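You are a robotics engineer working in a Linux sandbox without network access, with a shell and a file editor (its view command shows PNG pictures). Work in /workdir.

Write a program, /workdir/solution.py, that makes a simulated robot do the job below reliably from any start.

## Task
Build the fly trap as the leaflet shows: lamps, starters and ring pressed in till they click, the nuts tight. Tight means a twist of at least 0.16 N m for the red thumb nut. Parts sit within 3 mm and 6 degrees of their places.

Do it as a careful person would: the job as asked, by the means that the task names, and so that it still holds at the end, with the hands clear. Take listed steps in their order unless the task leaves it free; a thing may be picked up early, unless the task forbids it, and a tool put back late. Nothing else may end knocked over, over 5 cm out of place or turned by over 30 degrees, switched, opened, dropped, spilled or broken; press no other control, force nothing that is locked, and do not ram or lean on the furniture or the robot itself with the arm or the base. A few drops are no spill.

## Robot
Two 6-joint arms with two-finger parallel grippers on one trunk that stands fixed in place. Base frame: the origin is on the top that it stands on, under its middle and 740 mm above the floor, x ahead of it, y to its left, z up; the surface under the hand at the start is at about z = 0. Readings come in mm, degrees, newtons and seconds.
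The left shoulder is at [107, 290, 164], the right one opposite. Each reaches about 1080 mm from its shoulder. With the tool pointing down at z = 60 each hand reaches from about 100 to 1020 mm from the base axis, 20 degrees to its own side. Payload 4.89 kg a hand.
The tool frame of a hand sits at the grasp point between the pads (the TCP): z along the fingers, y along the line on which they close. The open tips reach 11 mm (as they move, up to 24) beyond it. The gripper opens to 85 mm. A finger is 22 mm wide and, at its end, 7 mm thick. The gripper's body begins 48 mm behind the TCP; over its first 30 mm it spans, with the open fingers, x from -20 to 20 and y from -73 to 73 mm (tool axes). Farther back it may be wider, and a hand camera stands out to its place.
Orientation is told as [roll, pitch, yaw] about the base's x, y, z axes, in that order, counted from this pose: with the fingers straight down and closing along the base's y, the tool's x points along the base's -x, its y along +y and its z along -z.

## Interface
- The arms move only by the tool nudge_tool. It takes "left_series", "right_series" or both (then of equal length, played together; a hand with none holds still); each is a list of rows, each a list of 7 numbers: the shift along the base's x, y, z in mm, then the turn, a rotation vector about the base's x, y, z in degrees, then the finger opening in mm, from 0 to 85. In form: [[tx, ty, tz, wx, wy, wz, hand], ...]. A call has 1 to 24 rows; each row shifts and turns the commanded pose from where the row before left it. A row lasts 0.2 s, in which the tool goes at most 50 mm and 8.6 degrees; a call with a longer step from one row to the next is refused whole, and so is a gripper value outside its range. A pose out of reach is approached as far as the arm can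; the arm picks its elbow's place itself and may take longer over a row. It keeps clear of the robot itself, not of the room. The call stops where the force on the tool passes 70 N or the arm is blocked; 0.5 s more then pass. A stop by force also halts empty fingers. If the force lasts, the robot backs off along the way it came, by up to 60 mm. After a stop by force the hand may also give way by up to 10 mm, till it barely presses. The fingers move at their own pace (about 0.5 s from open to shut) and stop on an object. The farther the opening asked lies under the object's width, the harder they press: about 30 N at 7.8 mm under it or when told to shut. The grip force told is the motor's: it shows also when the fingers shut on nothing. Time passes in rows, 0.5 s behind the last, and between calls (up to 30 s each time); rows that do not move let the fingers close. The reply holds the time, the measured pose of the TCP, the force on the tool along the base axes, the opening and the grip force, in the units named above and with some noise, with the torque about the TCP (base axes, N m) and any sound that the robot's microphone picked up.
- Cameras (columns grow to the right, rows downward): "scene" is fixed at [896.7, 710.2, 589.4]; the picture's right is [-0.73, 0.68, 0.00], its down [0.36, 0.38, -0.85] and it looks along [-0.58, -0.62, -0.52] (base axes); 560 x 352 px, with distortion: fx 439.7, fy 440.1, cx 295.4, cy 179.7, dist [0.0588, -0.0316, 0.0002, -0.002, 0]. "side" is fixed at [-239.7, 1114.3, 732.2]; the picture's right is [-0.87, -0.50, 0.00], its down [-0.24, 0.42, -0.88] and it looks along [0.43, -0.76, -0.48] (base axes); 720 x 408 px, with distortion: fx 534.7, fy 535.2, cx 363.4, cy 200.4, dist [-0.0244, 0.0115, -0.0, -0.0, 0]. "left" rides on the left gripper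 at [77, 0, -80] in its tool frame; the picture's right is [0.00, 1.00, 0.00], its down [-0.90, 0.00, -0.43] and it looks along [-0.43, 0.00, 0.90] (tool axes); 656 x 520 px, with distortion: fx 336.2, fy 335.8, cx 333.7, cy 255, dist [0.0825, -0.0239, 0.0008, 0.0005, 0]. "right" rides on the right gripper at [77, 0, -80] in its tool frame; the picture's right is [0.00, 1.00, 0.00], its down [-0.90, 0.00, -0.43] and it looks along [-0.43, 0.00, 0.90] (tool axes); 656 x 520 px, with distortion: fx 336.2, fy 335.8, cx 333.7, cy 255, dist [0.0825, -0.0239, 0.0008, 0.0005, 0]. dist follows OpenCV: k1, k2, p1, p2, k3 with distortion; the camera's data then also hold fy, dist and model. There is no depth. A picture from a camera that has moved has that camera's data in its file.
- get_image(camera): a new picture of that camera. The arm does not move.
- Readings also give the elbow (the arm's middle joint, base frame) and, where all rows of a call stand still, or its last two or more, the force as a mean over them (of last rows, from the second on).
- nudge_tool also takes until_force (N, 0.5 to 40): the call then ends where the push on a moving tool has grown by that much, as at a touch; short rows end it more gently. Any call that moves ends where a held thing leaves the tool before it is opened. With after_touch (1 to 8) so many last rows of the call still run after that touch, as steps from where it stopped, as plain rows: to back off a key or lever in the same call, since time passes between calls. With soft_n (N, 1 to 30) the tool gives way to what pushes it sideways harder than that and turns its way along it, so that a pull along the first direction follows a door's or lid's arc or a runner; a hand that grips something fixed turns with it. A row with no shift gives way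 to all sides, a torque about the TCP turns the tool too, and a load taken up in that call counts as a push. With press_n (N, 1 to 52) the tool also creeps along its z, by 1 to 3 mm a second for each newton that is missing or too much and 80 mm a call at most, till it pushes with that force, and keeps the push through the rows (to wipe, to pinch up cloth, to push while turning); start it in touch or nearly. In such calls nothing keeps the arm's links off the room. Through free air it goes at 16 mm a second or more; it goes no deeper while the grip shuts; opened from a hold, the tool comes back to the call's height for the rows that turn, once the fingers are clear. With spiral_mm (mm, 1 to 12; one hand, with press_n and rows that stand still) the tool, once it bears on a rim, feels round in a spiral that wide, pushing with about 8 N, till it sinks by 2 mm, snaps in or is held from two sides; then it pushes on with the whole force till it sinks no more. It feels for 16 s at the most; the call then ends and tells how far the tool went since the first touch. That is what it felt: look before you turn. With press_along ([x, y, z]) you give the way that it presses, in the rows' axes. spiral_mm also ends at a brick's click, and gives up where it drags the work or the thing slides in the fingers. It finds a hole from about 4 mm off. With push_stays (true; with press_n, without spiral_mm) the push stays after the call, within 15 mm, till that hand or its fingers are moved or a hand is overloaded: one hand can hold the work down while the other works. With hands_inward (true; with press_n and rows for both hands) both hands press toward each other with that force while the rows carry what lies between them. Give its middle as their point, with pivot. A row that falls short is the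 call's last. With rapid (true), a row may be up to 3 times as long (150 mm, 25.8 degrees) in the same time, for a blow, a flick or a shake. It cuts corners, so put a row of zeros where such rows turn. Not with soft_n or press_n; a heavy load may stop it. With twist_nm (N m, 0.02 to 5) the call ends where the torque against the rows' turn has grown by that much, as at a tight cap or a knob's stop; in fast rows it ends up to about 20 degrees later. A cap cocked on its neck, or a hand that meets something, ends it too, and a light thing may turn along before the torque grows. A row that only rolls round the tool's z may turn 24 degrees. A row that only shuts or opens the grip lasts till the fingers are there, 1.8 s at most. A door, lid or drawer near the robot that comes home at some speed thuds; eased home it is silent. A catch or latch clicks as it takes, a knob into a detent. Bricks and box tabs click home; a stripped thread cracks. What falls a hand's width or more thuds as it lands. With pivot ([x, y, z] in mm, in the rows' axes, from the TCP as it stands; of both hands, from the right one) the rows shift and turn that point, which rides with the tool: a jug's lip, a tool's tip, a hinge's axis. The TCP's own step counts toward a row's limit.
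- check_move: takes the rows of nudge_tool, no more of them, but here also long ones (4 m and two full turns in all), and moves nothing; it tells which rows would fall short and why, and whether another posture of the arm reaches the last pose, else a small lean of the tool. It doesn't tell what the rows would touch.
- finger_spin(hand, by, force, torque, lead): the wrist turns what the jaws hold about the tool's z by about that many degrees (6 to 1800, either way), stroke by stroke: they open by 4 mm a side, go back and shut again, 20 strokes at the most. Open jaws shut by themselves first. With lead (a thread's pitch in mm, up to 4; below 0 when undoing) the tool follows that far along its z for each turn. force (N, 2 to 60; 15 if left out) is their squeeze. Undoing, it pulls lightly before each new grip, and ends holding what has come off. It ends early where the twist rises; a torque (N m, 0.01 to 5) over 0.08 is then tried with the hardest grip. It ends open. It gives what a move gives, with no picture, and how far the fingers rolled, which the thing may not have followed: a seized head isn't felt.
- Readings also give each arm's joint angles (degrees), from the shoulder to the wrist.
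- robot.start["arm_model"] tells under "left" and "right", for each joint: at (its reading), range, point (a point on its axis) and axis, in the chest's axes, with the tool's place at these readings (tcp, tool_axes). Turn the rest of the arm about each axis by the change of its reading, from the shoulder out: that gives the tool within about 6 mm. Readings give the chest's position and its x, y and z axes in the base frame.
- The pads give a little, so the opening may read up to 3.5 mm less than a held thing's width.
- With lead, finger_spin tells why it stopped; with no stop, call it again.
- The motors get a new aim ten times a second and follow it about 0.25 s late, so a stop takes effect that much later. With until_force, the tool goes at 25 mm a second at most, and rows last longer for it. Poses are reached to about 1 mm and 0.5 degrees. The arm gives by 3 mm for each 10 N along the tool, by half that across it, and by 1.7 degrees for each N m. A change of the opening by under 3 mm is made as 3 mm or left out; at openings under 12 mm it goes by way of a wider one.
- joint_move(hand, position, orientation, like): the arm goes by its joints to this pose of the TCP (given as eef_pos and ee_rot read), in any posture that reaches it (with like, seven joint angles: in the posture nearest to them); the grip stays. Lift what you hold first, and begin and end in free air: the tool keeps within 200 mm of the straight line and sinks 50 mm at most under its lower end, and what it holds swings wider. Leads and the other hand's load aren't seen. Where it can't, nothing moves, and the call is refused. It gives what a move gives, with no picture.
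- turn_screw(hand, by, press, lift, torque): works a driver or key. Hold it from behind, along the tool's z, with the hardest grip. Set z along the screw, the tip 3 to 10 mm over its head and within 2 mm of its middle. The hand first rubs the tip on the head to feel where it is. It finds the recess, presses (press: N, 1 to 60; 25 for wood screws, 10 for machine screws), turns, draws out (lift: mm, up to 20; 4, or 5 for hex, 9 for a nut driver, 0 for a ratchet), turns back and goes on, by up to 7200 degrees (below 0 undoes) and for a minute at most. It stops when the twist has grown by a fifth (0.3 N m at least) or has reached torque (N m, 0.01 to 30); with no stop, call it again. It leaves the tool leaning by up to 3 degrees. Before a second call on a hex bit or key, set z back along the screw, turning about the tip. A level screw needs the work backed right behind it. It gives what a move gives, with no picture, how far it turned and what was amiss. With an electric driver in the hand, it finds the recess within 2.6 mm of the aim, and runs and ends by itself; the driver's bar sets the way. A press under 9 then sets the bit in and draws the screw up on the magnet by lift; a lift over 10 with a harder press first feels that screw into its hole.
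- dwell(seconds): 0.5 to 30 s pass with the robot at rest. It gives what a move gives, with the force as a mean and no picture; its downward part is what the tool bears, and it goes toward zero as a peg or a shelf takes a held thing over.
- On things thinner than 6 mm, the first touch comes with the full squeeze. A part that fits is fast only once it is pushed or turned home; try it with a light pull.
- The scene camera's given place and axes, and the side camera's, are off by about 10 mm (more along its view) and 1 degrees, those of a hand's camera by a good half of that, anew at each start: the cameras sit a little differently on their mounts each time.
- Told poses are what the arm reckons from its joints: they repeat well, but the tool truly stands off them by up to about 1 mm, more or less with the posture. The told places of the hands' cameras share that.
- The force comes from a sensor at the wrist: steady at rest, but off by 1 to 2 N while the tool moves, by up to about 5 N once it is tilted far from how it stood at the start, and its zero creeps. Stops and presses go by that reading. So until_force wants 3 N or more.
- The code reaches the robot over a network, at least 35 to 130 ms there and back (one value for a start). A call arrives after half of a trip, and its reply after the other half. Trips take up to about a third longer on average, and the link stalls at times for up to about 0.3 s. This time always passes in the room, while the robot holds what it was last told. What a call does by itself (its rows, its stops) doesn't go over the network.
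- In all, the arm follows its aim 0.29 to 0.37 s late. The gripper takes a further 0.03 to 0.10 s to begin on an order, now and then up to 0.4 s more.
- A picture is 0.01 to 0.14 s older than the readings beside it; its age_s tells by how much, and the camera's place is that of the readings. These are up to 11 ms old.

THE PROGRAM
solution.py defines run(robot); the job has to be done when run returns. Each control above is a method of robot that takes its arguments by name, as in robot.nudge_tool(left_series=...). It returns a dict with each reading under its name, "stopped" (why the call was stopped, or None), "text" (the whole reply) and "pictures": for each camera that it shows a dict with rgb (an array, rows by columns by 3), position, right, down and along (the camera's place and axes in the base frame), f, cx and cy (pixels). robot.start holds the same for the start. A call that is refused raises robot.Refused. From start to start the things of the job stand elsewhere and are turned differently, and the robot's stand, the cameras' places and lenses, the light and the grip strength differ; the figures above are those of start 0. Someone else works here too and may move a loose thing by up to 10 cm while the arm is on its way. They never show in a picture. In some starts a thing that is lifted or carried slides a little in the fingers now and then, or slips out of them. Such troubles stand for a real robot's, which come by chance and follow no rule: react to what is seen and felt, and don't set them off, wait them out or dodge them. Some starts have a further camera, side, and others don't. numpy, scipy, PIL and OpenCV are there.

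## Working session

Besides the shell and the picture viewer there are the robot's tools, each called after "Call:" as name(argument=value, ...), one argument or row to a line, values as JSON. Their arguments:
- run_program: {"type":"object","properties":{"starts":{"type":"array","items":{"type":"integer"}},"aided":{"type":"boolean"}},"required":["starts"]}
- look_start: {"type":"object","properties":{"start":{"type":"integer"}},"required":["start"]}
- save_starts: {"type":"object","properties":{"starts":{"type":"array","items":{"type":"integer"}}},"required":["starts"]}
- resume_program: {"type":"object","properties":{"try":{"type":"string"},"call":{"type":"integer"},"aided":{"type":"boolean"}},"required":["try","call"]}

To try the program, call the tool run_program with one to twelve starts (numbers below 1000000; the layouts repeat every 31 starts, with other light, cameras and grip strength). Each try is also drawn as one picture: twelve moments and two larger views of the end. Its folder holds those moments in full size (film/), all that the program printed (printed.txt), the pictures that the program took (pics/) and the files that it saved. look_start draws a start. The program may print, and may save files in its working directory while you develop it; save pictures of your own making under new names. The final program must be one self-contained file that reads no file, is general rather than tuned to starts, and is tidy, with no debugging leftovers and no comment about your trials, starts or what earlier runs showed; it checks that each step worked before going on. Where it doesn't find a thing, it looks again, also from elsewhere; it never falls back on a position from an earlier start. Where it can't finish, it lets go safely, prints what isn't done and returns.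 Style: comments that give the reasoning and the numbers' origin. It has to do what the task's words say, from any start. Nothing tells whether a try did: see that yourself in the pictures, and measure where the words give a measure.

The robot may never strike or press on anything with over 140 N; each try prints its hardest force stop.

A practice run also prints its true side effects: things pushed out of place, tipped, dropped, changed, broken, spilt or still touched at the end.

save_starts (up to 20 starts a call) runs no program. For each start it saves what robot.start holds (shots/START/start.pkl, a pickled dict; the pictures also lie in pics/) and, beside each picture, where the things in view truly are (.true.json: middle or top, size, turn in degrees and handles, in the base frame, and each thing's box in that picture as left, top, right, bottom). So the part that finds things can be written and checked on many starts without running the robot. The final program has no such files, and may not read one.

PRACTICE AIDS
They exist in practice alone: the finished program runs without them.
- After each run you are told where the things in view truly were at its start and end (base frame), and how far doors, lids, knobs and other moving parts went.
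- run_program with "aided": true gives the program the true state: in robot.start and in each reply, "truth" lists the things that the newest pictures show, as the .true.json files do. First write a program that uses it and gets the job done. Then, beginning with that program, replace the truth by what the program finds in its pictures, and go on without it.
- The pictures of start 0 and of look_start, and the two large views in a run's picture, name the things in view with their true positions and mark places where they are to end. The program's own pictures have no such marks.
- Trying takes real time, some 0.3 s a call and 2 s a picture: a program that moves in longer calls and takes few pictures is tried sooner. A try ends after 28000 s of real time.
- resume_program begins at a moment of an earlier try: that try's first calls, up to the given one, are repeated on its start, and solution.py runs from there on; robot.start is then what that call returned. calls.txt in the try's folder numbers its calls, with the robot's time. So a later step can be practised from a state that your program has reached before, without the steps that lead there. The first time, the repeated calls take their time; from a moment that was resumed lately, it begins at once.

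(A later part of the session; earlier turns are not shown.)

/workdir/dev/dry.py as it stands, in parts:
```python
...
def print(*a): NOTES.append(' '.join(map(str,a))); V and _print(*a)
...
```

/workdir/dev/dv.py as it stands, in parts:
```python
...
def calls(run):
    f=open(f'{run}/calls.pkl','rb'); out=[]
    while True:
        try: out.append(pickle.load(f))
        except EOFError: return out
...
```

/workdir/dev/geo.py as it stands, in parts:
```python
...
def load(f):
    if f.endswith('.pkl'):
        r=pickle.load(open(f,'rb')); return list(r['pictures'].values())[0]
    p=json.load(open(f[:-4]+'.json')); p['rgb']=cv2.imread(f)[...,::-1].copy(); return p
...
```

```bash
cd /workdir && cat src/l_seating.py src/m_clearing.py
```

```text
# ----------------------------------------------------------------------------
# Putting a part in its place
# ----------------------------------------------------------------------------
POST_FOOT = DECK - 4
ROOF_LEVEL = POST_FOOT + 112
PITCH = 1.0     # mm, of the M6 rods
PROUD = 4.5     # mm: the touch tells that a part is home; a look from afar, which errs by 2 mm, backs that up
TIGHT = 0.25    # N m: the 0.16 asked for, plus twice what the wrist's reading may be off


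class Seat:
    """A part's place in the base's frame. It comes in against `away`, first meets the trap `entry` mm out,
    and slides freely until it `bears` that far out: on its seat, on a catch or on the thread."""

    def __init__(self, kind, pose, entry, away=Z, clicks=False):
        self.kind, self.pose, self.entry, self.away, self.clicks = kind, pose, entry, away, clicks
        self.bears = 7.0 if kind == "nut" else 1.4 if clicks else 0.1

    def out(self, distance):
        """The shift from the place to this far out. The tray rides in the middle of its 3 mm of headroom."""
        return frame(self.away * distance + Z * (1.5 if self.kind == "tray" else 0))


# In the leaflet's order.
SEATS = ([Seat("tray", shift(-29.5, 0, 6), 80.5, away=-X)]
         + [Seat("lamp", shift(SOCKET_X, y, DECK - 10), 10, clicks=True) for y in (LAMP_Y, -LAMP_Y)]
         + [Seat("starter", shift(SOCKET_X, y, DECK - 8), 8, clicks=True) for y in (STARTER_Y, -STARTER_Y)]
         + [Seat("card", shift(SLOT_X, 0, DECK - 12), 12)]
         + [Seat("post", shift(x, y, POST_FOOT), ROD_TOP - POST_FOOT) for x, y in RODS]
         + [Seat("wide grille", shift(x, 0, DECK), ROOF_LEVEL - DECK) for x in (53, -53)]
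         + [Seat("narrow grille", shift(0, y, DECK) @ turn(z=90), ROOF_LEVEL - DECK) for y in (93, -93)]
         + [Seat("roof", shift(z=ROOF_LEVEL), ROD_TOP - ROOF_LEVEL)]
         + [Seat("nut", shift(x, y, ROOF_LEVEL + 4), ROD_TOP - ROOF_LEVEL - 4) for x, y in RODS]
         + [Seat("ring", shift(z=ROOF_LEVEL + 24 - 13.8), 13.8, clicks=True)])


def ways_in(shop, arm, thing, seat, grip, opening):
    """The seat's pose in each of its alike turns that this grip can bring the part to, best first."""
    space, blinds = shop.space(arm, [thing], other_gives_way=True), shop.blinds([thing])
    ways = []
    for place in (seat.pose @ alike for alike in turned_alike(seat.kind)):
        poses = [shop.base.pose @ seat.out(out) @ place for out in np.linspace(0, seat.entry + SLIP + 10, 6)]
        tools = [pose @ inv(grip) for pose in poses]
        gap = space.least_gap(arm.sign, tools, empty_hand(opening), 4)
        if gap > 1:
            hidden = blinds.hide((tools[-2] @ MOUNT)[:3, 3], thing.shape.boxes.at(poses[-2]).corners()).any(0).mean()
            roll = abs(Posture.reaching(arm.sign, tools[0]).joints[5])
            ways.append((3 * hidden + roll / 100 - gap / 2, len(ways), place))
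    return [place for _, _, place in sorted(ways)]


def hover(shop, arm, seat):
    """Carries the part to outside its place; returns that place and whether the other arm watches."""
    thing = arm.held
    places = ways_in(shop, arm, thing, seat, arm.grip, arm.hold.opening)
    if not places:
        raise NoWay(f"the {thing.kind} can't be put in as it is held")
    place = places[0]

    def tool_at(out, lift=0.0):
        return shop.base.pose @ shift(z=lift) @ seat.out(out) @ place @ inv(arm.grip)

    # The first stop is far enough out for a part that has slid in the fingers on the way.
    far = (seat.entry + 10, SLIP + 10) if thing.kind == "tray" else (seat.entry + SLIP + 10, 0)
    shop.travel(arm, tool_at(*far), then=[tool_at(0)])
    near = shop.base.pose @ seat.out(seat.entry + 4) @ place
    tools = [arm.tool, tool_at(seat.entry), tool_at(0)]
    return place, post_watcher(shop, arm, thing.shape.boxes.at(near).corners(), tools)


def still_out(shop, arm, seat):
    """How far the held part has yet to go."""
    return (apply(inv(shop.base.pose), arm.held.pose[:3, 3]) - seat.pose[:3, 3]) @ seat.away


def advance(shop, arm, seat, to, force, pace):
    """Goes straight on from where the tool is until the part is `to` mm out; tells whether it met something."""
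    way = shop.base.pose[:3, :3] @ seat.away * (to - still_out(shop, arm, seat))
    return still_out(shop, arm, seat) > to + 0.3 and arm.feel(frame(way) @ arm.aim, force, pace)


def tap_offsets(seat, count):
    """Sideways offsets that wind outward from nothing like a sunflower's seeds, to 2 mm at the 25th.
    A panel is tried across its slot with each end on its own; the roof is also turned a little."""
    a, b = 0.4 * math.sqrt(count) * np.array([math.cos(2.4 * count), math.sin(2.4 * count)])
    third = 0.25 * math.sqrt(count) * math.sin(1.7 * count)
    reach = norm(SHAPES[seat.kind].boxes.halves[0, :2])
    if seat.kind == "tray":
        return shift(0, a, third / 2)
    if seat.kind == "card" or seat.kind.endswith("grille"):
        return shift(a, third) @ turn(z=math.degrees(0.7 * b / reach))
    return shift(a, b) @ turn(z=math.degrees(third / max(reach, 40)))


def slide_home(shop, arm, seat, place):
    """Slides the part in until it bears. Where it catches before that, it is lifted and tapped down a little to
    one side. Taps of under 4 N neither push the light trap about much nor turn a panel in the fingers."""
    middle, aside, deepest, misses = seat.pose, seat.pose, math.inf, 0
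    while misses < 14:
        inside, free = still_out(shop, arm, seat) < seat.entry - 1.2, arm.force
        force = 3.5 + (min(misses, 3) + 6 * seat.clicks) * inside
        # A stop comes 0.3 s late, so the tool creeps wherever it may meet something.
        stages = [(seat.entry - 6, force, 0.7), (seat.bears + 7, force + 2, 4), (seat.bears - 5, force + 2, 1)]
        for to, limit, pace in stages if seat.entry > 16 else [(seat.bears - 5, force, 0.7)]:
            if advance(shop, arm, seat, to, limit, pace):
                break
        caught = still_out(shop, arm, seat)
        # A plug that is half in can only be resting on its catch.
        if caught < (seat.entry / 2 if seat.clicks else seat.bears + 1.4):
            return
        if caught < deepest - 2:
            middle, deepest, misses = aside, caught, 0
        # A chamfer pushes the part toward the hole; under 1.5 N that is lost in the sensor's noise.
        push = shop.base.pose[:3, :3].T @ (arm.force - free)
        push -= seat.away * (push @ seat.away)
        if norm(push) > 1.5:
            middle = aside = frame(0.5 * unit(push)) @ aside
        else:
            aside = middle @ tap_offsets(seat, misses)
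        misses += 1
        arm.glide(shop.base.pose @ seat.out(caught + 1.5) @ aside @ inv(seat.pose) @ place @ inv(arm.grip), 4)
    raise Trouble(f"the {seat.kind} does not go in")


def press_home(shop, arm, seat):
    """Tells whether the catch snapped, which takes 14 to 20 N. The arm gives by 1 mm for each 3 N, so it aims
    well past the place."""
    for force in (24, 32, 40):
        if "snap" not in arm.sounds:
            advance(shop, arm, seat, -4 - force / 2.5, force, 1)
    return "snap" in arm.sounds


def let_go(arm, back=50.0):
    arm.held = None
    arm.open_to(arm.hold.opening)
    arm.glide(backed(arm.tool, back), 10)


def take_again(shop, arm, thing):
    """Grips a part that stands in its seat, squarely from above."""
    hold = min(holds_from_above(thing.kind), key=lambda hold: 200 * hold.cost + effort(arm.tool, thing.pose @ hold.pose))
    arm.asked = hold.opening
    shop.travel(arm, backed(thing.pose @ hold.pose, 45))
    grasp(arm, thing, hold)


def tighten(shop, arm):
    """Spins a nut that sits on its rod down the six turns to the roof. Tells whether it is tight: the wrist has met
    the twist, and another try from a fresh grip has gained nothing."""
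    nut = arm.held
    if angle_between(arm.tool[:3, 2], -Z) > 3:    # the wrist only spins about its own axis
        let_go(arm)
        nut.pose = frame(nut.pose[:3, 3]) @ turn(z=heading(arm.tool[:3, 1]))
        take_again(shop, arm, nut)
    arm.held = None
    for _ in range(6):
        reply = arm.call("finger_spin", hand=arm.name, by=1800, lead=PITCH, force=15, torque=TIGHT)
        arm.aim, why = arm.tool, reply["stopped"] or ""
        if why and ("twist" not in why or reply["fingers rolled"] < 20):
            return "twist" in why
    return False


def look_at_seat(shop, arm, thing, seat, place, watched):
    """How far out of its place the part stands, now that the hand has left it. In doubt, other sides are tried."""
    def further_looks():
        for azimuth in (30, -120, 150, -60):
            shot = close_look(shop, thing.boxes().corners(), [azimuth, azimuth + 30], (35, 20), (280, 350), [thing])
            if shot:
                place_trap(shop, shot)
                yield [shot]

    for shots in itertools.chain([sight(shop, arm, watched)], further_looks()):
        meant, best, best_share = shop.base.pose @ place, None, 0.45
        for out in (0, 4, 8):
            thing.pose = shop.base.pose @ frame(seat.away * out) @ place
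            fit = fit_resting(thing, shots, shop.blinds([thing]).grown(-0.3), sigma=(2, 2, 2, 1.5, 1.5, 3))
            off = step_between(meant, thing.pose)
            out = off[:3] @ meant[:3, :3] @ place[:3, :3].T @ seat.away
            if fit.share > best_share and fit.count >= 12 and norm(off[:3]) < abs(out) + 2 and norm(off[3:]) < 4.5:
                best, best_share = out, fit.share + 0.1
        thing.pose = shop.base.pose @ frame(seat.away * (best or 0.0)) @ place
        if best is not None:
            return best
    raise Gone(thing, "does not sit in its place")


def put_in(shop, arm, seat):
    """Brings the held part home, lets go and checks it. One that still stands proud is gripped again."""
    thing = arm.held
    place, watched = hover(shop, arm, seat)
    arm.sounds = ""
    for attempt in range(3):
        try:
            if attempt:
                take_again(shop, arm, thing)
            else:
                line_up(shop, arm, seat.out(seat.entry + (10 if thing.kind == "tray" else 4)) @ place, watched)
            slide_home(shop, arm, seat, place)
            fast = tighten(shop, arm) if seat.kind == "nut" else not seat.clicks or press_home(shop, arm, seat)
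        except Gone as gone:
            if gone.thing is not thing:
                raise
            fast = False    # it slipped, and may well have dropped into its place
        let_go(arm)
        if look_at_seat(shop, arm, thing, seat, place, watched and not attempt) < PROUD and fast:
            thing.pose, thing.support = shop.base.pose @ place, shop.base
            return
    raise Lost(f"the {seat.kind} does not go home")
# ----------------------------------------------------------------------------
# Making room, and finding what has strayed
# ----------------------------------------------------------------------------
# What the tray and the fingers on its handle sweep in front of the base.
LANE = Boxes.spanning((-166, -70, -50, 50, 0, 30), (-205, -166, -32, 32, 0, 30))
# The room that the finished trap takes.
TRAP = Boxes.spanning((-72, 72, -112, 112, 0, 180))
# Around the arms' feet and the mast's, where few holds are in reach.
FEET = Boxes.spanning((-100, 190, 290, 550, 0, 50), (-100, 190, -550, -290, 0, 50), (-100, 110, -110, 110, 0, 50))


def loose(shop, kind=None):
    """The things that aren't built in, or those of one kind."""
    return [thing for thing in shop.things if shop.base not in (thing, thing.support) and kind in (None, thing.kind)]


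def spots_near(shop, thing, pose, room, reserved, yaws=(0,), cell=20):
    """Poses on the table around this one, nearest first, where the thing has so much room on all sides."""
    taken = sum((other.boxes() for other in shop.standing([thing])), MAST + reserved)
    columns = np.vstack([arm.posture.balls(0, 1) for arm in shop.arms])
    middle = apply(pose @ inv(thing.pose), thing.middle())
    steps = cell * np.arange(-15, 16)
    for dx, dy in sorted(itertools.product(steps, steps), key=lambda step: math.hypot(*step)):
        if 60 < middle[0] + dx < TABLE_FAR - 60 and 80 < middle[1] + dy - shop.wall < TABLE_WIDTH - 80:
            for yaw in yaws:
                spot = moved_about(middle, (dx, dy, 0, 0, 0, yaw)) @ pose
                boxes = thing.shape.boxes.at(spot)
                if boxes.gap(taken, room + 1) >= room and boxes.gap_to_balls(columns) >= room:
                    yield spot


def ways_down(shop, arm, thing, spots, grip, opening):
    """(spot, tool poses over it, on it and away) for each of these spots that the hand has room at."""
    space, hand = shop.space(arm, [thing], other_gives_way=True, top=-5.0), empty_hand(opening)
    for spot in spots:
        tool = spot @ inv(grip)
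        way = [shift(z=30) @ tool, tool, backed(tool, STAND_OFF)]
        if all(space.gap(Posture.reaching(arm.sign, pose), hand, 4) > 2 for pose in way):
            yield spot, way


def pick_to_carry(shop, thing, spots):
    return pick(shop, thing, holds_for_carrying,
                lambda arm, hold: any(ways_down(shop, arm, thing, spots, inv(hold.pose), hold.opening)))


def set_down(shop, arm, spots):
    """Sets the held thing down on the first of these spots that the hand can get to."""
    thing = arm.held
    for spot, way in ways_down(shop, arm, thing, spots, arm.grip, arm.hold.opening):
        try:
            shop.travel(arm, way[0], then=way[1:])
        except NoWay:
            continue
        arm.glide(shift(z=18) @ way[1], 8)
        arm.feel(shift(z=-3) @ way[1], 4, 1.5)
        let_go(arm)
        thing.pose, thing.rested, thing.support = spot, spot, None
        return
    raise NoWay(f"there is no spot to set the {thing.kind} down")


def within_grasp(shop, thing, move=np.zeros(3)):
    """Whether a hand could get hold of the thing after this shift."""
    start, thing.pose = thing.pose, frame(move) @ thing.pose
    possible = any(plan_pick(shop, thing, holds_for_carrying(thing), lambda arm, hold: True))
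    thing.pose = start
    return possible


def ways_out(shop, thing, reserved):
    """Straight shifts along the table that bring a thing into the open, best first."""
    others = sum((other.boxes() for other in shop.standing([thing])), MAST)
    others += Boxes.spanning((-900, 1500, -1200, shop.wall, 0, 1500))
    columns, middle = np.vstack([arm.posture.balls(0, 1) for arm in shop.arms]), thing.middle()

    def room(move):
        boxes = thing.boxes().at(frame(move))
        return min(boxes.gap(others, 60), boxes.gap_to_balls(columns) / 2)

    moves = [turn(z=angle)[:3, 0] * length for angle in range(0, 360, 15) for length in (40, 80, 120)]
    moves = [move for move in moves if TABLE_NEAR + 90 < middle[0] + move[0] < TABLE_FAR - 60
             and middle[1] + move[1] < shop.wall + TABLE_WIDTH - 80
             and min(room(part * move) for part in (0.25, 0.5, 0.75, 1)) > min(room(0 * move), 3) - 0.5]
    moves.sort(key=lambda move: norm(move) / 8 - min(room(move), 2 * thing.boxes().at(frame(move)).gap(reserved)))
    return [move for move in moves if within_grasp(shop, thing, move)] or moves


def behind(thing, along):
    """Tool poses with the shut fingers, which are 14 mm thick, low on the table and 4 mm behind the thing."""
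    middle = thing.middle() * [1, 1, 0] + 7 * Z
    spot = middle + along * (((thing.boxes().corners() - middle) @ along).min() - 18)
    return [hold.pose for hold in holds_around(spot, Z, along, 0, 9, LEANS, plays=[0], room=7)]


def on_top(thing, along):
    """Tool poses with the shut fingertips on the thing."""
    spot = np.r_[thing.middle()[:2], thing.boxes().corners()[:, 2].max()]
    return [hold.pose for lean, angle in itertools.product(LEANS[:5], (0, 90, 45, -45))
            for hold in holds_around(spot, Z, apply(turn(z=angle), along), 0, 0, [lean], plays=[0])]


def slide_out(shop, thing, reserved):
    """Slides a thing that leaves the fingers no room into the open. They push it from behind, or where they don't
    fit there, press on it and draw it along."""
    spaces = {arm: shop.space(arm, [thing], other_gives_way=True, top=-5.0) for arm in shop.arms}
    arms = sorted(shop.arms, key=lambda arm: -arm.sign * thing.middle()[1])
    for contacts, move, arm in itertools.product((behind, on_top), ways_out(shop, thing, reserved), arms):
        for start in contacts(thing, unit(move)):
            end = frame(move + 8 * unit(move)) @ start
            way = [start, frame(move / 2) @ start, end, backed(end, STAND_OFF), backed(start, STAND_OFF)]
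            if all(spaces[arm].gap(Posture.reaching(arm.sign, pose), empty_hand(0), 4) > 2 for pose in way):
                arm.asked = 0.0
                try:
                    shop.travel(arm, way[-1], then=way[:-1])
                except NoWay:
                    break
                arm.glide(backed(start, 20))
                if contacts is on_top:
                    arm.feel(shift(z=-8) @ start, 4, 1.5)
                    arm.follow([[arm.aim, frame(move) @ arm.aim]], 4, press_n=5, press_along=[0, 0, -1])
                elif not arm.feel(start, 6, 4):
                    arm.feel(end, 8, 4)
                shop.moved(thing, frame((arm.tool - start)[:3, 3] * [1, 1, 0]))
                arm.glide(frame(-5 * unit(move)) @ backed(arm.tool, STAND_OFF), 10)
                return
    raise NoWay(f"the {thing.kind} can't be got out from where it lies")


def move_aside(shop, thing, reserved, will_do=lambda: True):
    """Brings a thing to a free spot outside what is reserved, such that `will_do` holds with it lying there."""
    def does(spot):
        thing.pose = spot
        return will_do()

    start, yaws = thing.pose, (0,) if thing.kind == "block" else (0, 60, -60, 120, -120, 180)
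    roomy = list(itertools.islice(spots_near(shop, thing, start, 35, reserved + FEET, yaws, 45), 1, 600, 5))
    spots = list(itertools.islice(filter(does, roomy), 18)) or roomy
    thing.pose = start
    try:
        arm = pick_to_carry(shop, thing, spots)
    except NoWay:
        slide_out(shop, thing, reserved)
        find_again(shop, thing)
        return
    set_down(shop, arm, itertools.chain(spots, roomy, spots_near(shop, thing, start, 20, reserved)))


def relocate(shop, thing, shots, area):
    """Finds a thing anew in these shots, and moves its load along; tells whether it turned up somewhere else."""
    known = [other for other in shop.things if thing not in (other, other.support)]
    for found in find(thing.kind, 1, shots, known, area) if thing.kind in LOOKS else ():
        alike = [found.pose] + [found.pose @ turn(z=180)] * thing.kind.endswith("board")
        pose = min(alike, key=lambda pose: effort(pose, thing.pose))
        if effort(pose, thing.pose) > 4:
            shop.moved(thing, pose @ inv(thing.pose))
            thing.support = None
            return True
    return False


def find_again(shop, thing):
    """Looks for a thing that has moved: first around where it was last known, then all over the table.
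    It may have dropped back to where it was picked up, or have gone along with its rack."""
    x, y = thing.middle()[:2]
    nearby = (close_look(shop, [(x, y, 60)], [azimuth, azimuth + 45, azimuth - 45], (10, 25), (380, 460),
                         [thing, thing.support, *shop.load_of(thing.support or thing)]) for azimuth in (0, 90, -90))
    shots, thing.pose = [], thing.rested
    for shot in filter(None, itertools.chain(nearby, (view(shop, arm, eye) for arm, eye in lookouts(shop)))):
        shots.append(shot)
        area = (x - 200, x + 200, y - 200, y + 200) if len(shots) < 3 else shop.table()
        if look_again(shop, thing, shot, 0.7) or any(relocate(shop, sought, shots, area)
                                                     for sought in (thing, thing.support) if sought):
            return
    raise Lost(f"the {thing.kind} is nowhere to be seen")
```

```bash
cd /workdir && cat src/n_job.py dev/hook.py
```

```text
# ----------------------------------------------------------------------------
# The job
# ----------------------------------------------------------------------------
TRIES = 12


def label_up(shop, starter):
    """A starter's outline is the same either way up; its top end is the one with the white print."""
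    for end, outward in ((36, 1), (0, -1)):
        facing = heading(-outward * starter.pose[:3, 2])
        spots = np.vstack([circle(radius, end, count=round(10 * radius)) for radius in np.arange(0.5, 8, 0.5)])
        shot = close_look(shop, apply(starter.pose, spots[::40]), [facing, facing + 25, facing - 25], (50, 40, 30),
                          (190, 240, 300), [starter])
        if shot:
            if not look_again(shop, starter, shot):
                raise Gone(starter, "is not where it was")
            colours = shot.colours(shot.project(apply(starter.pose, spots))[None])[0]
            # Red over green is about 0.4 on the bare green, and 0.75 on the print.
            paleness = colours[:, 0] / np.maximum(colours[:, 1], 0.02)
            if (np.percentile(paleness, 97) - np.median(paleness) > 0.12) != (end > 0):
                starter.pose = starter.pose @ shift(z=36) @ turn(y=180)
            return
    raise NoWay("neither end of the starter can be seen")


def how_to_take(shop, thing, seat):
    """The holds and the test that picking needs: a standing part goes straight in, a lying one changes hands."""
    if is_upright(thing):
        return (lambda part: holds_from_above(part.kind),
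                lambda arm, hold: ways_in(shop, arm, thing, seat, inv(hold.pose), hold.opening))

    def can_be_passed(arm, hold):
        plan = plan_handover(shop, arm, thing, inv(hold.pose), hold.width)
        return plan and ways_in(shop, arm.other, thing, seat, inv(plan[1].pose), plan[1].opening)

    return holds_for_passing, can_be_passed


def take(shop, seat):
    """Picks up a part for this seat and returns the arm. If none can be taken as it lies, one is moved first."""
    parts = sorted(loose(shop, seat.kind), key=lambda part: len(part.tried) // 2)
    for thing in parts:
        try:
            if thing.kind == "starter":
                label_up(shop, thing)
            return pick(shop, thing, *how_to_take(shop, thing, seat))
        except NoWay:
            continue

    def can_be_taken():
        holds_for, suits = how_to_take(shop, parts[0], seat)
        return any(plan_pick(shop, parts[0], [hold for hold in holds_for(parts[0]) if hold.cost < 1.5], suits))

    move_aside(shop, parts[0], LANE.at(shop.base.pose), can_be_taken)
    raise Trouble(f"the {seat.kind} had to be moved first")


def make_room(shop):
    """Moves what lies in the tray's way, and the last parts where the finished trap would shut them in."""
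    lane, trap = LANE.at(shop.base.pose), TRAP.at(shop.base.pose)
    for thing in loose(shop):
        shop.unseen = trap
        shut_in = thing.kind in ("nut", "ring") and thing.boxes().gap(trap) < 40 and not within_grasp(shop, thing)
        shop.unseen = Boxes()
        if shut_in or (thing.kind in ("lamp", "starter", "nut", "ring", "block") and thing.boxes().gap(lane) < 1):
            move_aside(shop, thing, lane + trap.grown(20))


def holder(shop):
    return next((arm for arm in shop.arms if arm.held), None)


def can_go_in(shop, arm, seat):
    """Whether to go on with the part as it is held. One from a rack wouldn't stand on the table anyway."""
    return arm.held.kind == seat.kind and arm.hold.for_fitting and bool(
        arm.held.support or ways_in(shop, arm, arm.held, seat, arm.grip, arm.hold.opening))


def build_in(shop, seat):
    """Takes the step up from whatever state an earlier try left."""
    arm = holder(shop)
    if arm and not can_go_in(shop, arm, seat):
        set_down(shop, arm, spots_near(shop, arm.held, arm.held.rested, 20, LANE.at(shop.base.pose)))
        arm = None
    if not arm:
        if seat.kind == "tray":
            make_room(shop)
        arm = take(shop, seat)
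    if not arm.hold.for_fitting:
        arm = hand_over(shop, arm)
    put_in(shop, arm, seat)


def put_back(shop, block, home):
    """The wooden block is no part of the trap, so it ends where it stood, or as near as the tray's handle lets it."""
    arm = holder(shop)
    if not arm and norm(block.pose[:2, 3] - home[:2, 3]) < 30:
        return
    alike = [home @ turn(z=angle) for angle in range(0, 360, 90)]
    home = min(alike, key=lambda pose: norm(rotation_between(pose, block.pose)))
    spots = list(itertools.islice(spots_near(shop, block, home, 4, Boxes(), cell=5), 60))
    set_down(shop, arm or pick_to_carry(shop, block, spots[:20]), spots)


def draw_back(shop, arm, seat):
    """After a trouble: out of the seat and off whatever the hand is close to, gently, so that it can travel again."""
    if arm.held and arm.held.kind == seat.kind:
        out = still_out(shop, arm, seat)
        line = apply(shop.base.pose, seat.pose[:3, 3] + out * seat.away)
        if out < seat.entry + 12 and norm(arm.held.pose[:3, 3] - line) < 15:
            arm.feel(frame(shop.base.pose[:3, :3] @ seat.away * (seat.entry + 15 - out)) @ arm.aim, 6, 4)
    for _ in range(3):
        space = shop.space(arm)
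        if space.gap(arm.posture, arm.body()) > 3:
            return
        ways = [backed(arm.tool, 25), shift(z=25) @ arm.tool]
        arm.feel(max(ways, key=lambda way: space.gap(Posture.reaching(arm.sign, way), arm.body())), 10, 4)


def insist(shop, seat, step, *arguments):
    """Runs a step until it works. After a trouble the hands draw back, and what has strayed is looked for."""
    strayed = None
    for shop.setbacks in range(TRIES + 1):
        try:
            for arm in shop.arms * bool(shop.setbacks):
                draw_back(shop, arm, seat)
            if shop.setbacks == TRIES:
                break
            if strayed:
                find_again(shop, strayed)
                strayed = None
            return step(shop, *arguments)
        except Trouble as trouble:
            print(f"{seat.kind}: {trouble}")
            strayed = trouble.thing if isinstance(trouble, Gone) else strayed
    raise Lost(f"the {seat.kind} did not go in within {TRIES} tries")


def clear_hands(shop):
    """Sets down what a hand still holds and lifts both arms out of the way."""
    for arm in shop.arms:
        try:
            if arm.held:
                lowest = arm.held.boxes().corners()[:, 2].min()
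                spots = spots_near(shop, arm.held, shift(z=-lowest) @ arm.held.pose, 20, Boxes())
                set_down(shop, arm, itertools.chain([arm.held.rested], itertools.islice(spots, 0, 400, 10)))
            shop.park(arm)
        except Trouble as trouble:
            print(f"the {arm.name} hand could not be cleared: {trouble}")


def run(robot):
    shop, done = Workshop(robot), 0
    try:
        try:
            survey(shop)
        except Trouble as trouble:    # something may have been moved meanwhile
            print(f"survey: {trouble}")
            survey(shop)
        homes = [(block, block.pose) for block in loose(shop, "block")]
        for seat in SEATS:
            insist(shop, seat, build_in, seat)
            done += 1
            for block, home in homes * (seat.kind == "tray"):
                insist(shop, seat, put_back, block, home)
        print("The fly trap is built.")
    except (Trouble, Lost) as trouble:
        print(f"Stopped: {trouble}. Not done: {', '.join(seat.kind for seat in SEATS[done:])}.")
    clear_hands(shop)
# ---- development hook (not part of the final program) ----
import pickle as _pk, time as _tm, traceback as _tb, os as _os
np.set_printoptions(precision=2,suppress=True,linewidth=170)
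class Rec:
    """Wraps the robot: counts calls and records replies."""
    def __init__(s,robot,n=0):
        s._r=robot; s.start=robot.start; s.Refused=robot.Refused; s.n=n; s.t=robot.start['time']; s.f=open('calls.pkl','wb'); s.last={k:v for k,v in robot.start.items() if k not in ('pictures','truth')}
        _pk.dump(('start',{}, {k:v for k,v in robot.start.items() if k!='pictures'}),s.f)
    def __getattr__(s,name):
        if name.startswith('__'): raise AttributeError(name)
        fn=getattr(s._r,name)
        def call(**kw):
            s.n+=1
            r=fn(**kw); s.t=r.get('time',s.t); q=dict(r)
            if r.get('pictures'):
                q['pictures']={c:{k:v for k,v in p.items() if k!='rgb'} for c,p in r['pictures'].items()}
                for c,p in r['pictures'].items(): cv2.imwrite(f'c{s.n:04d}_{c}.png',p['rgb'][...,::-1])
            if 'left_eef_pos' in q: s.last={k:v for k,v in q.items() if k not in ('pictures','truth')}
            _pk.dump((name,kw,q),s.f); s.f.flush()
            return r
        return call
    def __getstate__(s): return {}
REC=None
def log(*a):
    print(f'[{REC.n} {REC.t:.0f}s]',*a,flush=True)
_LOG=None
def log(*a):
    global _LOG
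    _LOG=_LOG or open('log.txt','w')
    print(f'[{REC.n} {REC.t:.0f}s c{_tm.process_time():.0f}]',*a,file=_LOG,flush=True)
_look=Arm.look
SHOTS=[]
def _look2(self):
    s=_look(self); s.n=REC.n
    SHOTS.append((REC.n,self.name,s.tool,s.opening,s.robot.middles,s.robot.halves,s.robot.axes))
    _pk.dump(SHOTS,open('shots.pkl','wb')); return s
Arm.look=_look2
_fit=Fit.__init__
def _fit2(self,jobs,sigma,sweep=None,start=None):
    _fit(self,jobs,sigma,sweep,start)
    if VERBOSE: log('   fit',[getattr(j[0],'n',None) for j in jobs],np.array(self.shares),self.count,self.values)
VERBOSE=True
Fit.__init__=_fit2
def save_state(shop,name):
    for a in shop.arms: a.robot=None
    st=dict(n=REC.n,reply=REC.last,wall=shop.wall,things=[dict(kind=t.kind,pose=t.pose,rested=t.rested,support=shop.things.index(t.support) if t.support in shop.things else None) for t in shop.things],
            arms=[dict(fix=a.camera_fix,asked=a.asked,grip=a.grip,held=shop.things.index(a.held) if a.held else None,hold=getattr(a,'hold',None).__dict__ if a.held else None) for a in shop.arms])
    for a in shop.arms: a.robot=REC
    _pk.dump(st,open(f'state_{name}.pkl','wb')); log('STATE',name,REC.n)
def load_state(robot,path):
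    global REC
    st=_pk.load(open('/workdir/runs/'+path,'rb')); REC=Rec(robot,st['n']); shop=Workshop(REC); shop.wall=st['wall']; shop.unseen=Boxes()
    for d in st['things']:
        t=Thing(d['kind'],d['pose']); t.__dict__.update(d); shop.things.append(t)
    shop.base=[t for t in shop.things if t.kind=='base'][0]
    for t in shop.things: t.support=shop.base if getattr(t,'on_base',None) is not None else None if t.support is None else shop.things[t.support]
    for a,d in zip(shop.arms,st['arms']):
        a.camera_fix,a.asked,a.grip=d['fix'],d['asked'],d['grip']
        if d['held'] is not None: a.held=shop.things[d['held']]; a.hold=Hold.__new__(Hold); a.hold.__dict__.update(d['hold'])
    return shop
def _overlay(fit):
    ims={}
    for t in fit.trace(2.0):
        s=t.shot; at,w=t.edges(1.3); k=id(s)
        if k not in ims: ims[k]=cv2.resize(np.clip(s.rgb**0.7*130,0,255).astype(np.uint8)[...,::-1],None,fx=1.5,fy=1.5,interpolation=cv2.INTER_CUBIC)
        for p,o,ww in zip(t.start,at,w):
            q=((p+0.5)*1.5-0.5)*8; cv2.circle(ims[k],(int(q[0]),int(q[1])),7,(0,255,0) if abs(o)<1 and ww>0.25 else (0,0,255),-1,cv2.LINE_AA,3)
    return np.hstack(list(ims.values()))
import sys as _sys
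def _fit2(self,jobs,sigma,sweep=None,start=None):
    _fit(self,jobs,sigma,sweep,start)
    f=_sys._getframe(1); who=f.f_code.co_name; up=f.f_back.f_code.co_name
    if up in ('find','<genexpr>') or who=='calibrate' or not VERBOSE: return
    log('   ',who,'<',up,sorted({getattr(j[0],'n',0) for j in jobs}),np.array(self.shares),self.count,self.values[:6],round(self.evidence))
    if self.count: cv2.imwrite(f'f{REC.n:04d}_{who}_{getattr(jobs[0][0],"n",0)}.jpg',_overlay(self))
Fit.__init__=_fit2
_call=Arm.call
_SKIP=('time','left_','right_','chest','left joints','right joints','head pan','stops so far')
def _call2(self,control,**kw):
    r=_call(self,control,**kw)
    extra=[l for l in r['text'].split('\n') if l and not l.startswith(_SKIP)]
    extra=[l.replace("the force on the tool changed by as much as was asked; the commanded pose now lies on the row's line, as far along as the tool got",'touch') for l in extra]
    extra=[l[:70] for l in extra]
    if extra and not (len(extra)==1 and extra[0].endswith('touch')): log('  >',self.name,control,extra)
    return r
Arm.call=_call2
def rel(shop,arm):
    p=inv(shop.base.pose)@arm.tool@arm.grip
    return np.r_[p[:3,3],Rotation.from_matrix(p[:3,:3]).as_rotvec(degrees=True)]
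def guarded(fn):
    def run(robot):
        try: fn(robot)
        except Exception: log(_tb.format_exc()[-700:])
    return run
def of(shop,kind): return [t for t in shop.things if t.kind==kind and t.support is not shop.base]
def F(shop,arm): return shop.base.pose[:3,:3].T@arm.force
def say(shop,arm,tag=''): log(tag,rel(shop,arm),'F',F(shop,arm),'T',arm.torque,'op',arm.opening)
def probe(shop,arm,way,force=3,pace=0.5,back=True,tag='probe'):
    start=arm.aim; d=shop.base.pose[:3,:3]@np.array(way,float)
    hit=arm.feel(frame(d)@arm.aim,force,pace); arm.nudge(np.zeros((3,6))); say(shop,arm,f'{tag} {way} hit={hit}')
    if back: arm.glide(start,4)
    return hit
def truth(cam,*names):
    r=REC.get_image(camera=cam.name if hasattr(cam,'name') else cam)
    for t in r.get('truth',[]):
        if any(n in t['name'] for n in names): log('   TRUE',[v for k,v in t.items() if 'box' not in k])
def traced(name,after=None):
    fn=globals()[name]
    def wrapper(*a,**k):
        r=fn(*a,**k)
        if after: after(r,*a)
        return r
    globals()[name]=wrapper
traced('advance',lambda r,shop,arm,seat,to,force,pace: r is not False and r is not np.False_ and log(f'   stop on way to {to:.0f}: out {still_out(shop,arm,seat):.1f}',rel(shop,arm),'F',F(shop,arm)))
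traced('hover',lambda r,shop,arm,seat: log('  hover',arm.name,'watched',r[1],rel(shop,arm)))
traced('pick',lambda arm,shop,thing,*a: log('  picked',arm.name,arm.opening,'cost',round(arm.hold.cost,1),'F',arm.force))
def sides(shop,arm,d=3):
    for w in ((d,0,0),(-d,0,0),(0,d,0),(0,-d,0)): probe(shop,arm,w,3,0.4)
def curve(shop,arm,n,step=1.0,limit=40):
    for k in range(n):
        arm.sounds=''; arm.nudge([np.r_[0,0,-step,0,0,0]]+[np.zeros(6)]*2); say(shop,arm,'curve')
        if arm.force[2]>limit: break
```

```bash
cd /workdir && for s in 2 4 11 8; do echo == $s; grep -v "fit_\|STATE\|stop on\|heard" runs/028_start$s/log.txt | tail -n +26 | cut -c1-170; done
```

```text
== 2
[114 178s c34]   found starter [226.98 283.86  10.44] [-1. -0. -0.]
[114 178s c34] carry starter [226.98 283.86  10.44]
[124 194s c34]   picked right 20.8 cost 0.0 F [ 0.3 -0.8 -0.3]
[130 207s c34]   set down right [227.8 239.4  75.5]
[136 216s c35]   found starter [228.92 239.57  10.44] [-1. -0. -0.]
[136 216s c35] carry nut [ 271.96 -281.19    7.48]
[144 228s c35]   picked left 23.9 cost 0.0 F [-0.2  0.  -0.8]
[150 240s c35]   set down left [ 272.  -281.2   79.2]
[157 252s c36]   found nut [ 271.41 -281.92    7.47] [0. 0. 1.]
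[157 252s c36] push nut [ 271.41 -281.92    7.47]
[163 283s c56]   pushed nut [ 271.33 -234.21    7.47]
[167 286s c56]   found nut [ 271.73 -243.35    7.47] [ 0. -0.  1.]
[167 286s c56] push lamp [479.73 551.35   8.29]
[173 305s c63]   pushed lamp [467.53 596.67   8.29]
[177 309s c63]   found lamp [469.05 577.28   8.3 ] [-1.   -0.   -0.05]
[177 309s c63] END real 411
== 4
[113 179s c37]   found starter [ 55.79 212.69  10.49] [-1.  0.  0.]
[113 179s c37] carry starter [ 55.79 212.69  10.49]
[123 197s c38]   picked right 20.7 cost 0.0 F [0.2 0.  0. ]
[129 210s c38]   set down right [100.6 213.1  76. ]
[135 220s c38]   found starter [100.35 212.15  10.48] [-1.  0.  0.]
[135 220s c38] carry nut [ 240.38 -283.63    7.48]
[145 235s c39]   picked left 23.6 cost 0.0 F [-0.1  0.5 -0.9]
[152 252s c39]   set down left [ 240.4 -284.2   79.4]
[158 261s c39]   found nut [ 240.58 -284.91    7.47] [-0.  0.  1.]
[158 261s c39] push nut [ 240.58 -284.91    7.47]
[164 291s c58]   pushed nut [ 206.54 -251.53    7.47]
[168 294s c59]   found nut [ 212.45 -259.43    7.47] [-0. -0.  1.]
[168 294s c59] push lamp [220.45 278.37   8.35]
[175 319s c66]   pushed lamp [186.97 244.57   8.35]
[181 329s c66]   found lamp [209.4  274.67   8.29] [-1.   -0.   -0.05]
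[181 329s c66] END real 451
== 11
[179 207s c40] carry starter [155.23 370.83  10.52]
[187 227s c47]   > right nudge_tool ['right hand out of reach, approached as far as the arm can: row 4 (row ']
[188 228s c47]   > right nudge_tool ['right hand out of reach, approached as far as the arm can: row 1 (row ']
[190 234s c47]   pushed starter [148.83 315.22  10.52]
[203 255s c48]   found starter [155.   363.54  10.5 ] [-1. -0.  0.]
[223 281s c49]   found starter [155.15 362.88  10.49] [-1. -0. -0.]
[223 281s c49] carry nut [ 177.89 -408.42    7.49]
[234 306s c50]   picked left 23.7 cost 2.1 F [1.5 1.6 0.9]
[240 316s c50]   set down left [ 293.3 -436.1   72. ]
[244 321s c51]   found nut [ 268.69 -453.28    7.49] [ 0. -0.  1.]
[244 321s c51] push nut [ 268.69 -453.28    7.49]
[252 352s c65]   pushed nut [ 292.2  -412.14    7.49]
[256 356s c65]   found nut [ 287.66 -420.57    7.48] [ 0. -0.  1.]
[256 356s c65] push lamp [395.4  410.68   8.28]
[262 377s c74]   pushed lamp [395.2  458.05   8.28]
[266 381s c75]   found lamp [397.02 444.13   8.29] [-1.   -0.   -0.05]
[266 381s c75] END real 491
== 8
[113 162s c30]   found starter [249.34 278.43  10.49] [-1. -0.  0.]
[113 162s c30] carry starter [249.34 278.43  10.49]
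[123 179s c32]   picked right 21.3 cost 0.0 F [ 1.   0.2 -1. ]
[129 192s c32]   set down right [249.5 277.4  75.1]
[135 201s c32]   found starter [251.4  278.29  10.49] [-1. -0.  0.]
[135 201s c32] carry nut [ 158.35 -308.48    7.49]
[146 223s c34]   picked left 23.2 cost 1.0 F [ 0.   0.7 -0.1]
[152 234s c34]   set down left [ 145.9 -211.    78.2]
[160 254s c35]   found nut [ 157.87 -218.06    7.48] [0. 0. 1.]
[160 254s c35] push nut [ 157.87 -218.06    7.48]
[166 288s c57]   pushed nut [ 111.96 -204.87    7.48]
[174 297s c57]   found nut [ 119.39 -207.61    7.48] [0. 0. 1.]
[174 297s c57] push lamp [358.23 184.48   8.31]
[184 328s c62]   pushed lamp [243.9  216.56   8.31]
[190 337s c62]   found lamp [246.48 214.75   8.32] [-1.   -0.   -0.05]
[190 337s c62] END real 445
```

```bash
cd /workdir && for s in 2 4 11 8; do echo == $s; grep -v "fit_\|STATE\|stop on\|heard" runs/028_start$s/log.txt | head -n 26 | grep -v "^\[[0-9]* [0-9]*s c[0-9]*\]    [a-z]" | cut -c1-170; done; sed -n 1,200p runs/028_start11/calls.txt | tail -32 | cut -c1-200
```

```text
== 2
[70 74s c15] wall -548.0 base [374.22  99.51  -0.68] 0.04127578714821885
[70 74s c15] carry ring [200.35 488.62   7.37]
[80 100s c16]   picked left 34.0 cost 4.2 F [ 0.6 -1.2  0.7]
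[86 110s c16]   set down left [149.7 648.1  55. ]
[90 116s c16]   found ring [200.01 623.67   7.37] [-0.98 -0.   -0.2 ]
[90 116s c16] push ring [200.01 623.67   7.37]
[96 134s c21]   pushed ring [241.83 648.03   7.37]
[100 140s c21]   found ring [222.27 643.24   7.4 ] [-0.98 -0.   -0.2 ]
[100 140s c21] push starter [236.8  244.04  10.45]
[108 170s c34]   pushed starter [223.56 290.53  10.45]
[114 178s c34]   found starter [226.98 283.86  10.44] [-1. -0. -0.]
== 4
[70 73s c14] wall -580.0 base [375.08  49.73   0.08] -0.005134173704793334
[70 73s c14] carry ring [209.31 451.46   7.38]
[79 99s c15]   picked left 34.0 cost 2.1 F [-0.7 -0.3 -1. ]
[87 120s c15]   set down left [251.2 527.3  72.1]
[91 124s c15]   found ring [254.63 497.27   7.38] [-0.98 -0.   -0.2 ]
[91 124s c15] push ring [254.63 497.27   7.38]
[99 149s c26]   pushed ring [213.92 521.21   7.38]
[103 153s c27]   found ring [224.02 511.47   7.4 ] [-0.98  0.   -0.2 ]
[103 153s c27] push starter [ 96.09 223.88  10.51]
[109 175s c37]   pushed starter [ 54.5  199.22  10.51]
[113 179s c37]   found starter [ 55.79 212.69  10.49] [-1.  0.  0.]
== 11
[66 74s c14] wall -694.0 base [374.96 -50.09  -0.03] 0.08608122777774828
[66 74s c14] carry ring [217.86 179.84   7.36]
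[74 97s c14]   picked right 34.1 cost 0.0 F [-0.4 -0.1 -0.3]
[83 112s c15]   set down right [221.8 186.6  74.7]
[90 125s c16]   found ring [218.11 179.     7.36] [-0.98 -0.   -0.2 ]
[90 125s c16] push ring [218.11 179.     7.36]
[96 146s c25]   pushed ring [177.22 202.18   7.36]
[100 150s c25]   found ring [187.68 201.54   7.39] [-0.98  0.   -0.2 ]
[100 150s c25] push starter [155.23 370.83  10.52]
[179 207s c40] TROUBLE the starter can't be got out from where it lies
[179 207s c40] carry starter [155.23 370.83  10.52]
== 8
[70 71s c14] wall -596.0 base [374.93  50.25   0.32] 0.1050129211605888
[70 71s c14] carry ring [337.26 514.31   7.38]
[78 91s c14]   picked left 34.0 cost 4.2 F [ 0.3 -2.  -1.5]
[84 100s c14]   set down left [393.3 569.5  55.7]
[88 104s c14]   found ring [337.56 559.41   7.38] [-0.98 -0.   -0.2 ]
[88 104s c14] push ring [337.56 559.41   7.38]
[94 122s c20]   pushed ring [385.77 558.93   7.38]
[98 126s c20]   found ring [378.59 553.47   7.38] [-0.98 -0.   -0.2 ]
[98 126s c20] push starter [279.65 259.8   10.47]
[107 154s c30]   pushed starter [237.69 283.26  10.47]
[113 162s c30]   found starter [249.34 278.43  10.49] [-1. -0.  0.]
169 200.8 s nudge_tool
170 201.2 s check_move
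171 202.1 s nudge_tool
172 202.4 s check_move
173 203.4 s nudge_tool
174 203.7 s check_move
175 204.6 s nudge_tool
176 205.1 s check_move
177 206.1 s nudge_tool
178 206.4 s check_move
179 207.4 s nudge_tool
180 207.9 s check_move
181 210.3 s nudge_tool
182 210.4 s check_move
183 210.6 s check_move
184 217.6 s check_move
185 221.4 s nudge_tool
186 225.2 s nudge_tool
187 226.8 s nudge_tool
188 227.7 s nudge_tool
189 231.7 s nudge_tool
190 233.9 s nudge_tool
191 234.1 s check_move
192 238.3 s nudge_tool
193 242.4 s nudge_tool
194 242.6 s check_move
195 245.0 s nudge_tool
196 246.2 s nudge_tool
197 246.3 s get_image
198 246.5 s check_move
199 249.7 s nudge_tool
200 249.9 s check_move
```

View /workdir/runs/028_start11/film.png

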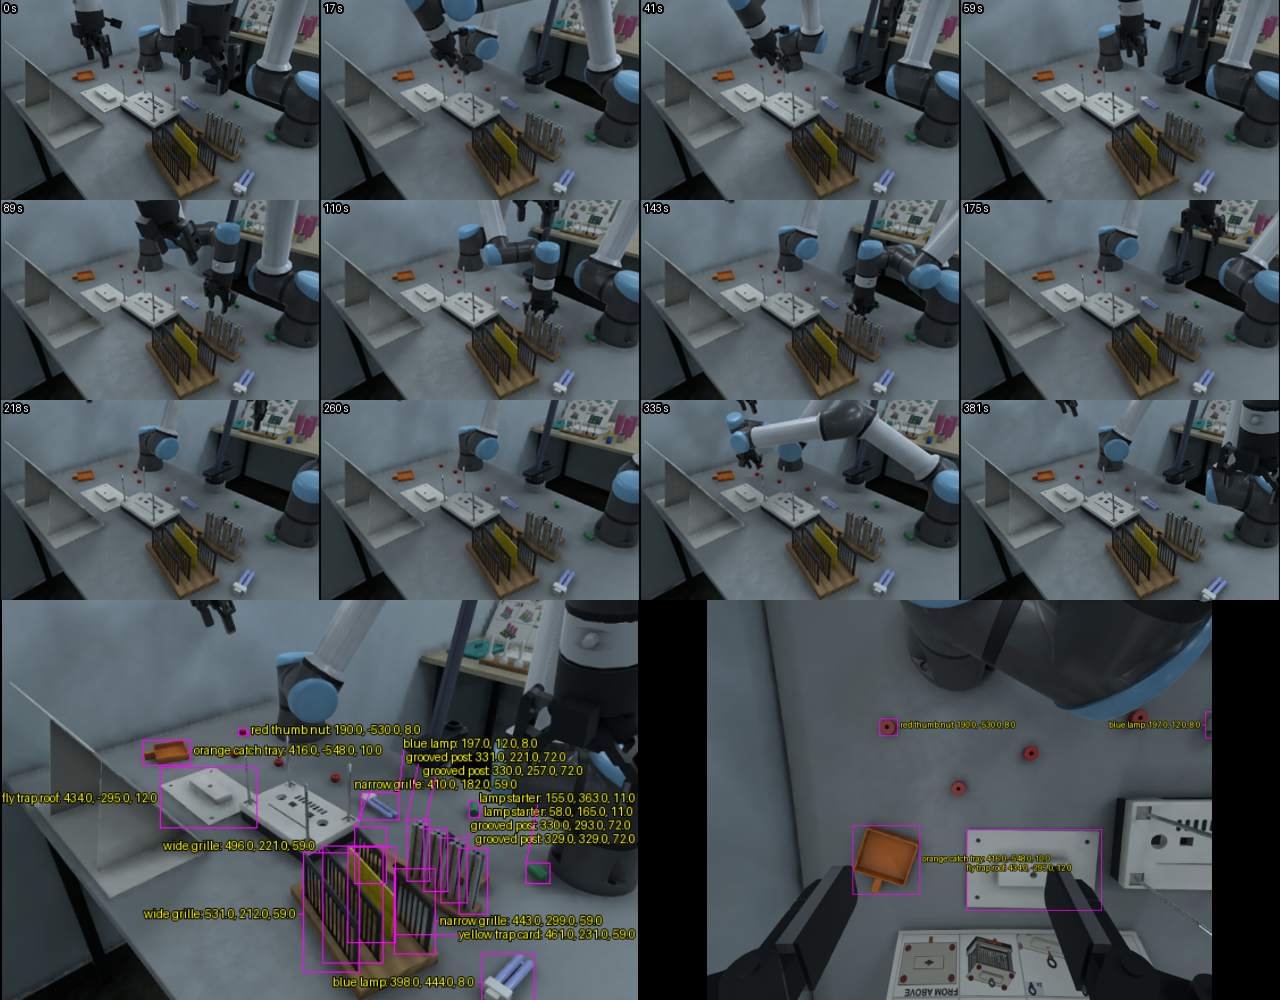

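```bash
cd /workdir && grep -v "fit_\|STATE\|stop on\|heard" runs/026_start11/log.txt | sed -n 24,60p | cut -c1-150; python - <<'E'
import pickle
f=open('runs/028_start11/calls.pkl','rb'); n=0
import numpy as np
np.set_printoptions(precision=1,suppress=True,linewidth=170)
while True:
    try: name,kw,q=pickle.load(f)
    except EOFError: break
    if 100<n<191 and (n<125 or n>176):
        if name=='check_move': print(n,list(kw)[0],len(list(kw.values())[0]),q['text'][:330].replace('\n',' | '))
        else: print(n,name,list(kw)[0],len(list(kw.values())[0]),q.get('left_eef_pos'),q.get('right_eef_pos'), q.get('stopped'))
    n+=1
E
```

```text
[118 169s c14] SEAT 1 lamp build_in real 255
[129 191s c15]   picked right 36.0 cost 0.0 F [ 0.1 -0.1 -0.5]
[142 211s c15]   handed to left 11.6
[149 226s c16]   hover left watched True [-9.06 26.18 67.04 -0.24  0.22 -0.02]
[168 249s c18]   seat out 0.9
[168 249s c18] SEAT 2 lamp build_in real 364
[176 264s c18]   picked left 27.2 cost 1.0 F [-0.1  0.  -0.8]
[192 292s c19]   handed to right 12.0
[197 305s c20]   hover right watched True [ -8.02 -27.18  67.4    0.12  -0.05 179.96]
[216 329s c22]   seat out 0.8
[216 329s c22] SEAT 3 starter build_in real 503
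[241 371s c23]   picked right 21.2 cost 0.0 F [ 0.  -0.2 -0.5]
[256 395s c24]   handed to left 21.2
[261 410s c24]   hover left watched True [ -7.39  65.53  65.9   -0.13  -0.15 179.91]
[279 432s c25]   seat out -0.1
[279 432s c25] SEAT 4 starter build_in real 655
[311 481s c30]   dragged starter [208.22 400.83  10.39]
[326 502s c31]   found starter [158.24 372.7   10.5 ] [-1.  0. -0.]
[326 502s c31] build_in:2222 / take:2192
[326 502s c31] PRINT starter: the starter had to be moved first
[349 544s c36]   dragged starter [210.07 402.85  10.43]
[364 564s c37]   found starter [158.5  372.77  10.5 ] [-1.  0. -0.]
[364 564s c37] build_in:2222 / take:2192
[364 564s c37] PRINT starter: the starter had to be moved first
[391 606s c42]   dragged starter [210.09 402.91  10.42]
[406 626s c43]   found starter [158.75 373.8   10.5 ] [-1.  0. -0.]
[406 626s c43] build_in:2222 / take:2192
[406 626s c43] PRINT starter: the starter had to be moved first
[433 669s c49]   dragged starter [210.79 404.26  10.42]
[448 689s c50]   found starter [159.52 375.08  10.49] [-1.  0.  0.]
[448 689s c50] build_in:2222 / take:2192
[448 689s c50] PRINT starter: the starter had to be moved first
[464 712s c51]   > right nudge_tool ['right hand out of reach, approached as far as the arm can: row 4 (row ']
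[464 712s c51] build_in:2222 / take:2191 / move_aside:2100 / wrapper:2415 / pick:1607 / glide:806
[464 712s c51] PRINT starter: the right arm did not arrive (out of reach)
[475 723s c51]   set down right [240.  391.9  64.6]
[489 748s c52]   picked right 36.0 cost 2.0 F [-0.1 -0.5 -0.5]
101 right_series 1 every row is in reach
102 nudge_tool right_series 1 [166.4, 197.3, 327.8] [411.7, -346.2, 423.1] None
103 right_series 1 every row is in reach
104 nudge_tool right_series 1 [166.4, 197.3, 327.8] [411.7, -346.2, 423.1] None
105 right_series 1 every row is in reach
106 nudge_tool right_series 1 [166.4, 197.3, 327.8] [411.0, -345.6, 422.8] None
107 left_series 20 left hand would fall short: row 18, 19, 20 (row 18: the arm would meet the robot's body; short by 19.0 mm and 0.0 degrees; another posture of the arm reaches the last pose)
108 right_series 1 every row is in reach
109 nudge_tool right_series 1 [166.4, 197.3, 327.8] [411.0, -345.6, 422.8] None
110 right_series 1 every row is in reach
111 nudge_tool right_series 1 [166.4, 197.3, 327.8] [411.5, -346.3, 422.9] None
112 right_series 24 right hand would fall short: row 21, 22 (row 21: the arm would meet the robot's body; short by 35.0 mm and 0.0 degrees; another posture of the arm reaches the last pose)
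113 right_series 1 every row is in reach
114 nudge_tool right_series 1 [166.4, 197.3, 327.8] [411.3, -346.1, 422.8] None
115 right_series 1 every row is in reach
116 nudge_tool right_series 1 [166.4, 197.3, 327.8] [411.3, -346.1, 422.9] None
117 right_series 1 every row is in reach
118 nudge_tool right_series 1 [166.4, 197.3, 327.8] [412.1, -345.6, 422.9] None
119 right_series 1 every row is in reach
120 nudge_tool right_series 1 [166.4, 197.3, 327.8] [412.1, -345.5, 422.9] None
121 right_series 1 every row is in reach
122 nudge_tool right_series 1 [166.4, 197.3, 327.9] [411.3, -346.5, 422.8] None
123 right_series 1 every row is in reach
124 nudge_tool right_series 1 [166.4, 197.3, 327.9] [412.0, -345.5, 422.7] None
177 nudge_tool right_series 1 [166.4, 197.3, 327.8] [411.2, -345.9, 422.9] None
178 right_series 1 every row is in reach
179 nudge_tool right_series 1 [166.4, 197.3, 327.8] [411.3, -345.9, 422.9] None
180 left_series 13 every row is in reach
181 nudge_tool left_series 8 [-7.3, 151.3, 338.4] [411.2, -346.0, 422.9] None
182 right_series 18 right hand would fall short: row 17 (row 17: the arm would meet the robot's body; short by 19.0 mm and 0.0 degrees; another posture of the arm reaches the last pose)
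183 right_series 18 right hand would fall short: row 17 (row 17: the arm would meet the robot's body; short by 19.0 mm and 0.0 degrees; another posture of the arm reaches the last pose)
184 right_series 21 every row is in reach
185 nudge_tool right_series 15 [-7.1, 151.4, 338.2] [272.9, 125.0, 307.6] None
186 nudge_tool right_series 15 [-7.1, 151.4, 338.2] [192.3, 400.3, 81.9] None
187 nudge_tool right_series 4 [-7.1, 151.4, 338.2] [179.0, 403.1, 51.4] None
188 nudge_tool right_series 7 [-7.1, 151.4, 338.2] [179.1, 403.1, 51.6] None
189 nudge_tool right_series 17 [-7.1, 151.4, 338.2] [161.3, 350.1, 45.2] stopped in row 17 (right hand): the force on the tool changed by as much as was asked; the commanded pose now lies on the row's line, as far along as the tool got
190 nudge_tool right_series 7 [-7.1, 151.4, 338.2] [187.5, 348.7, 99.7] None
```

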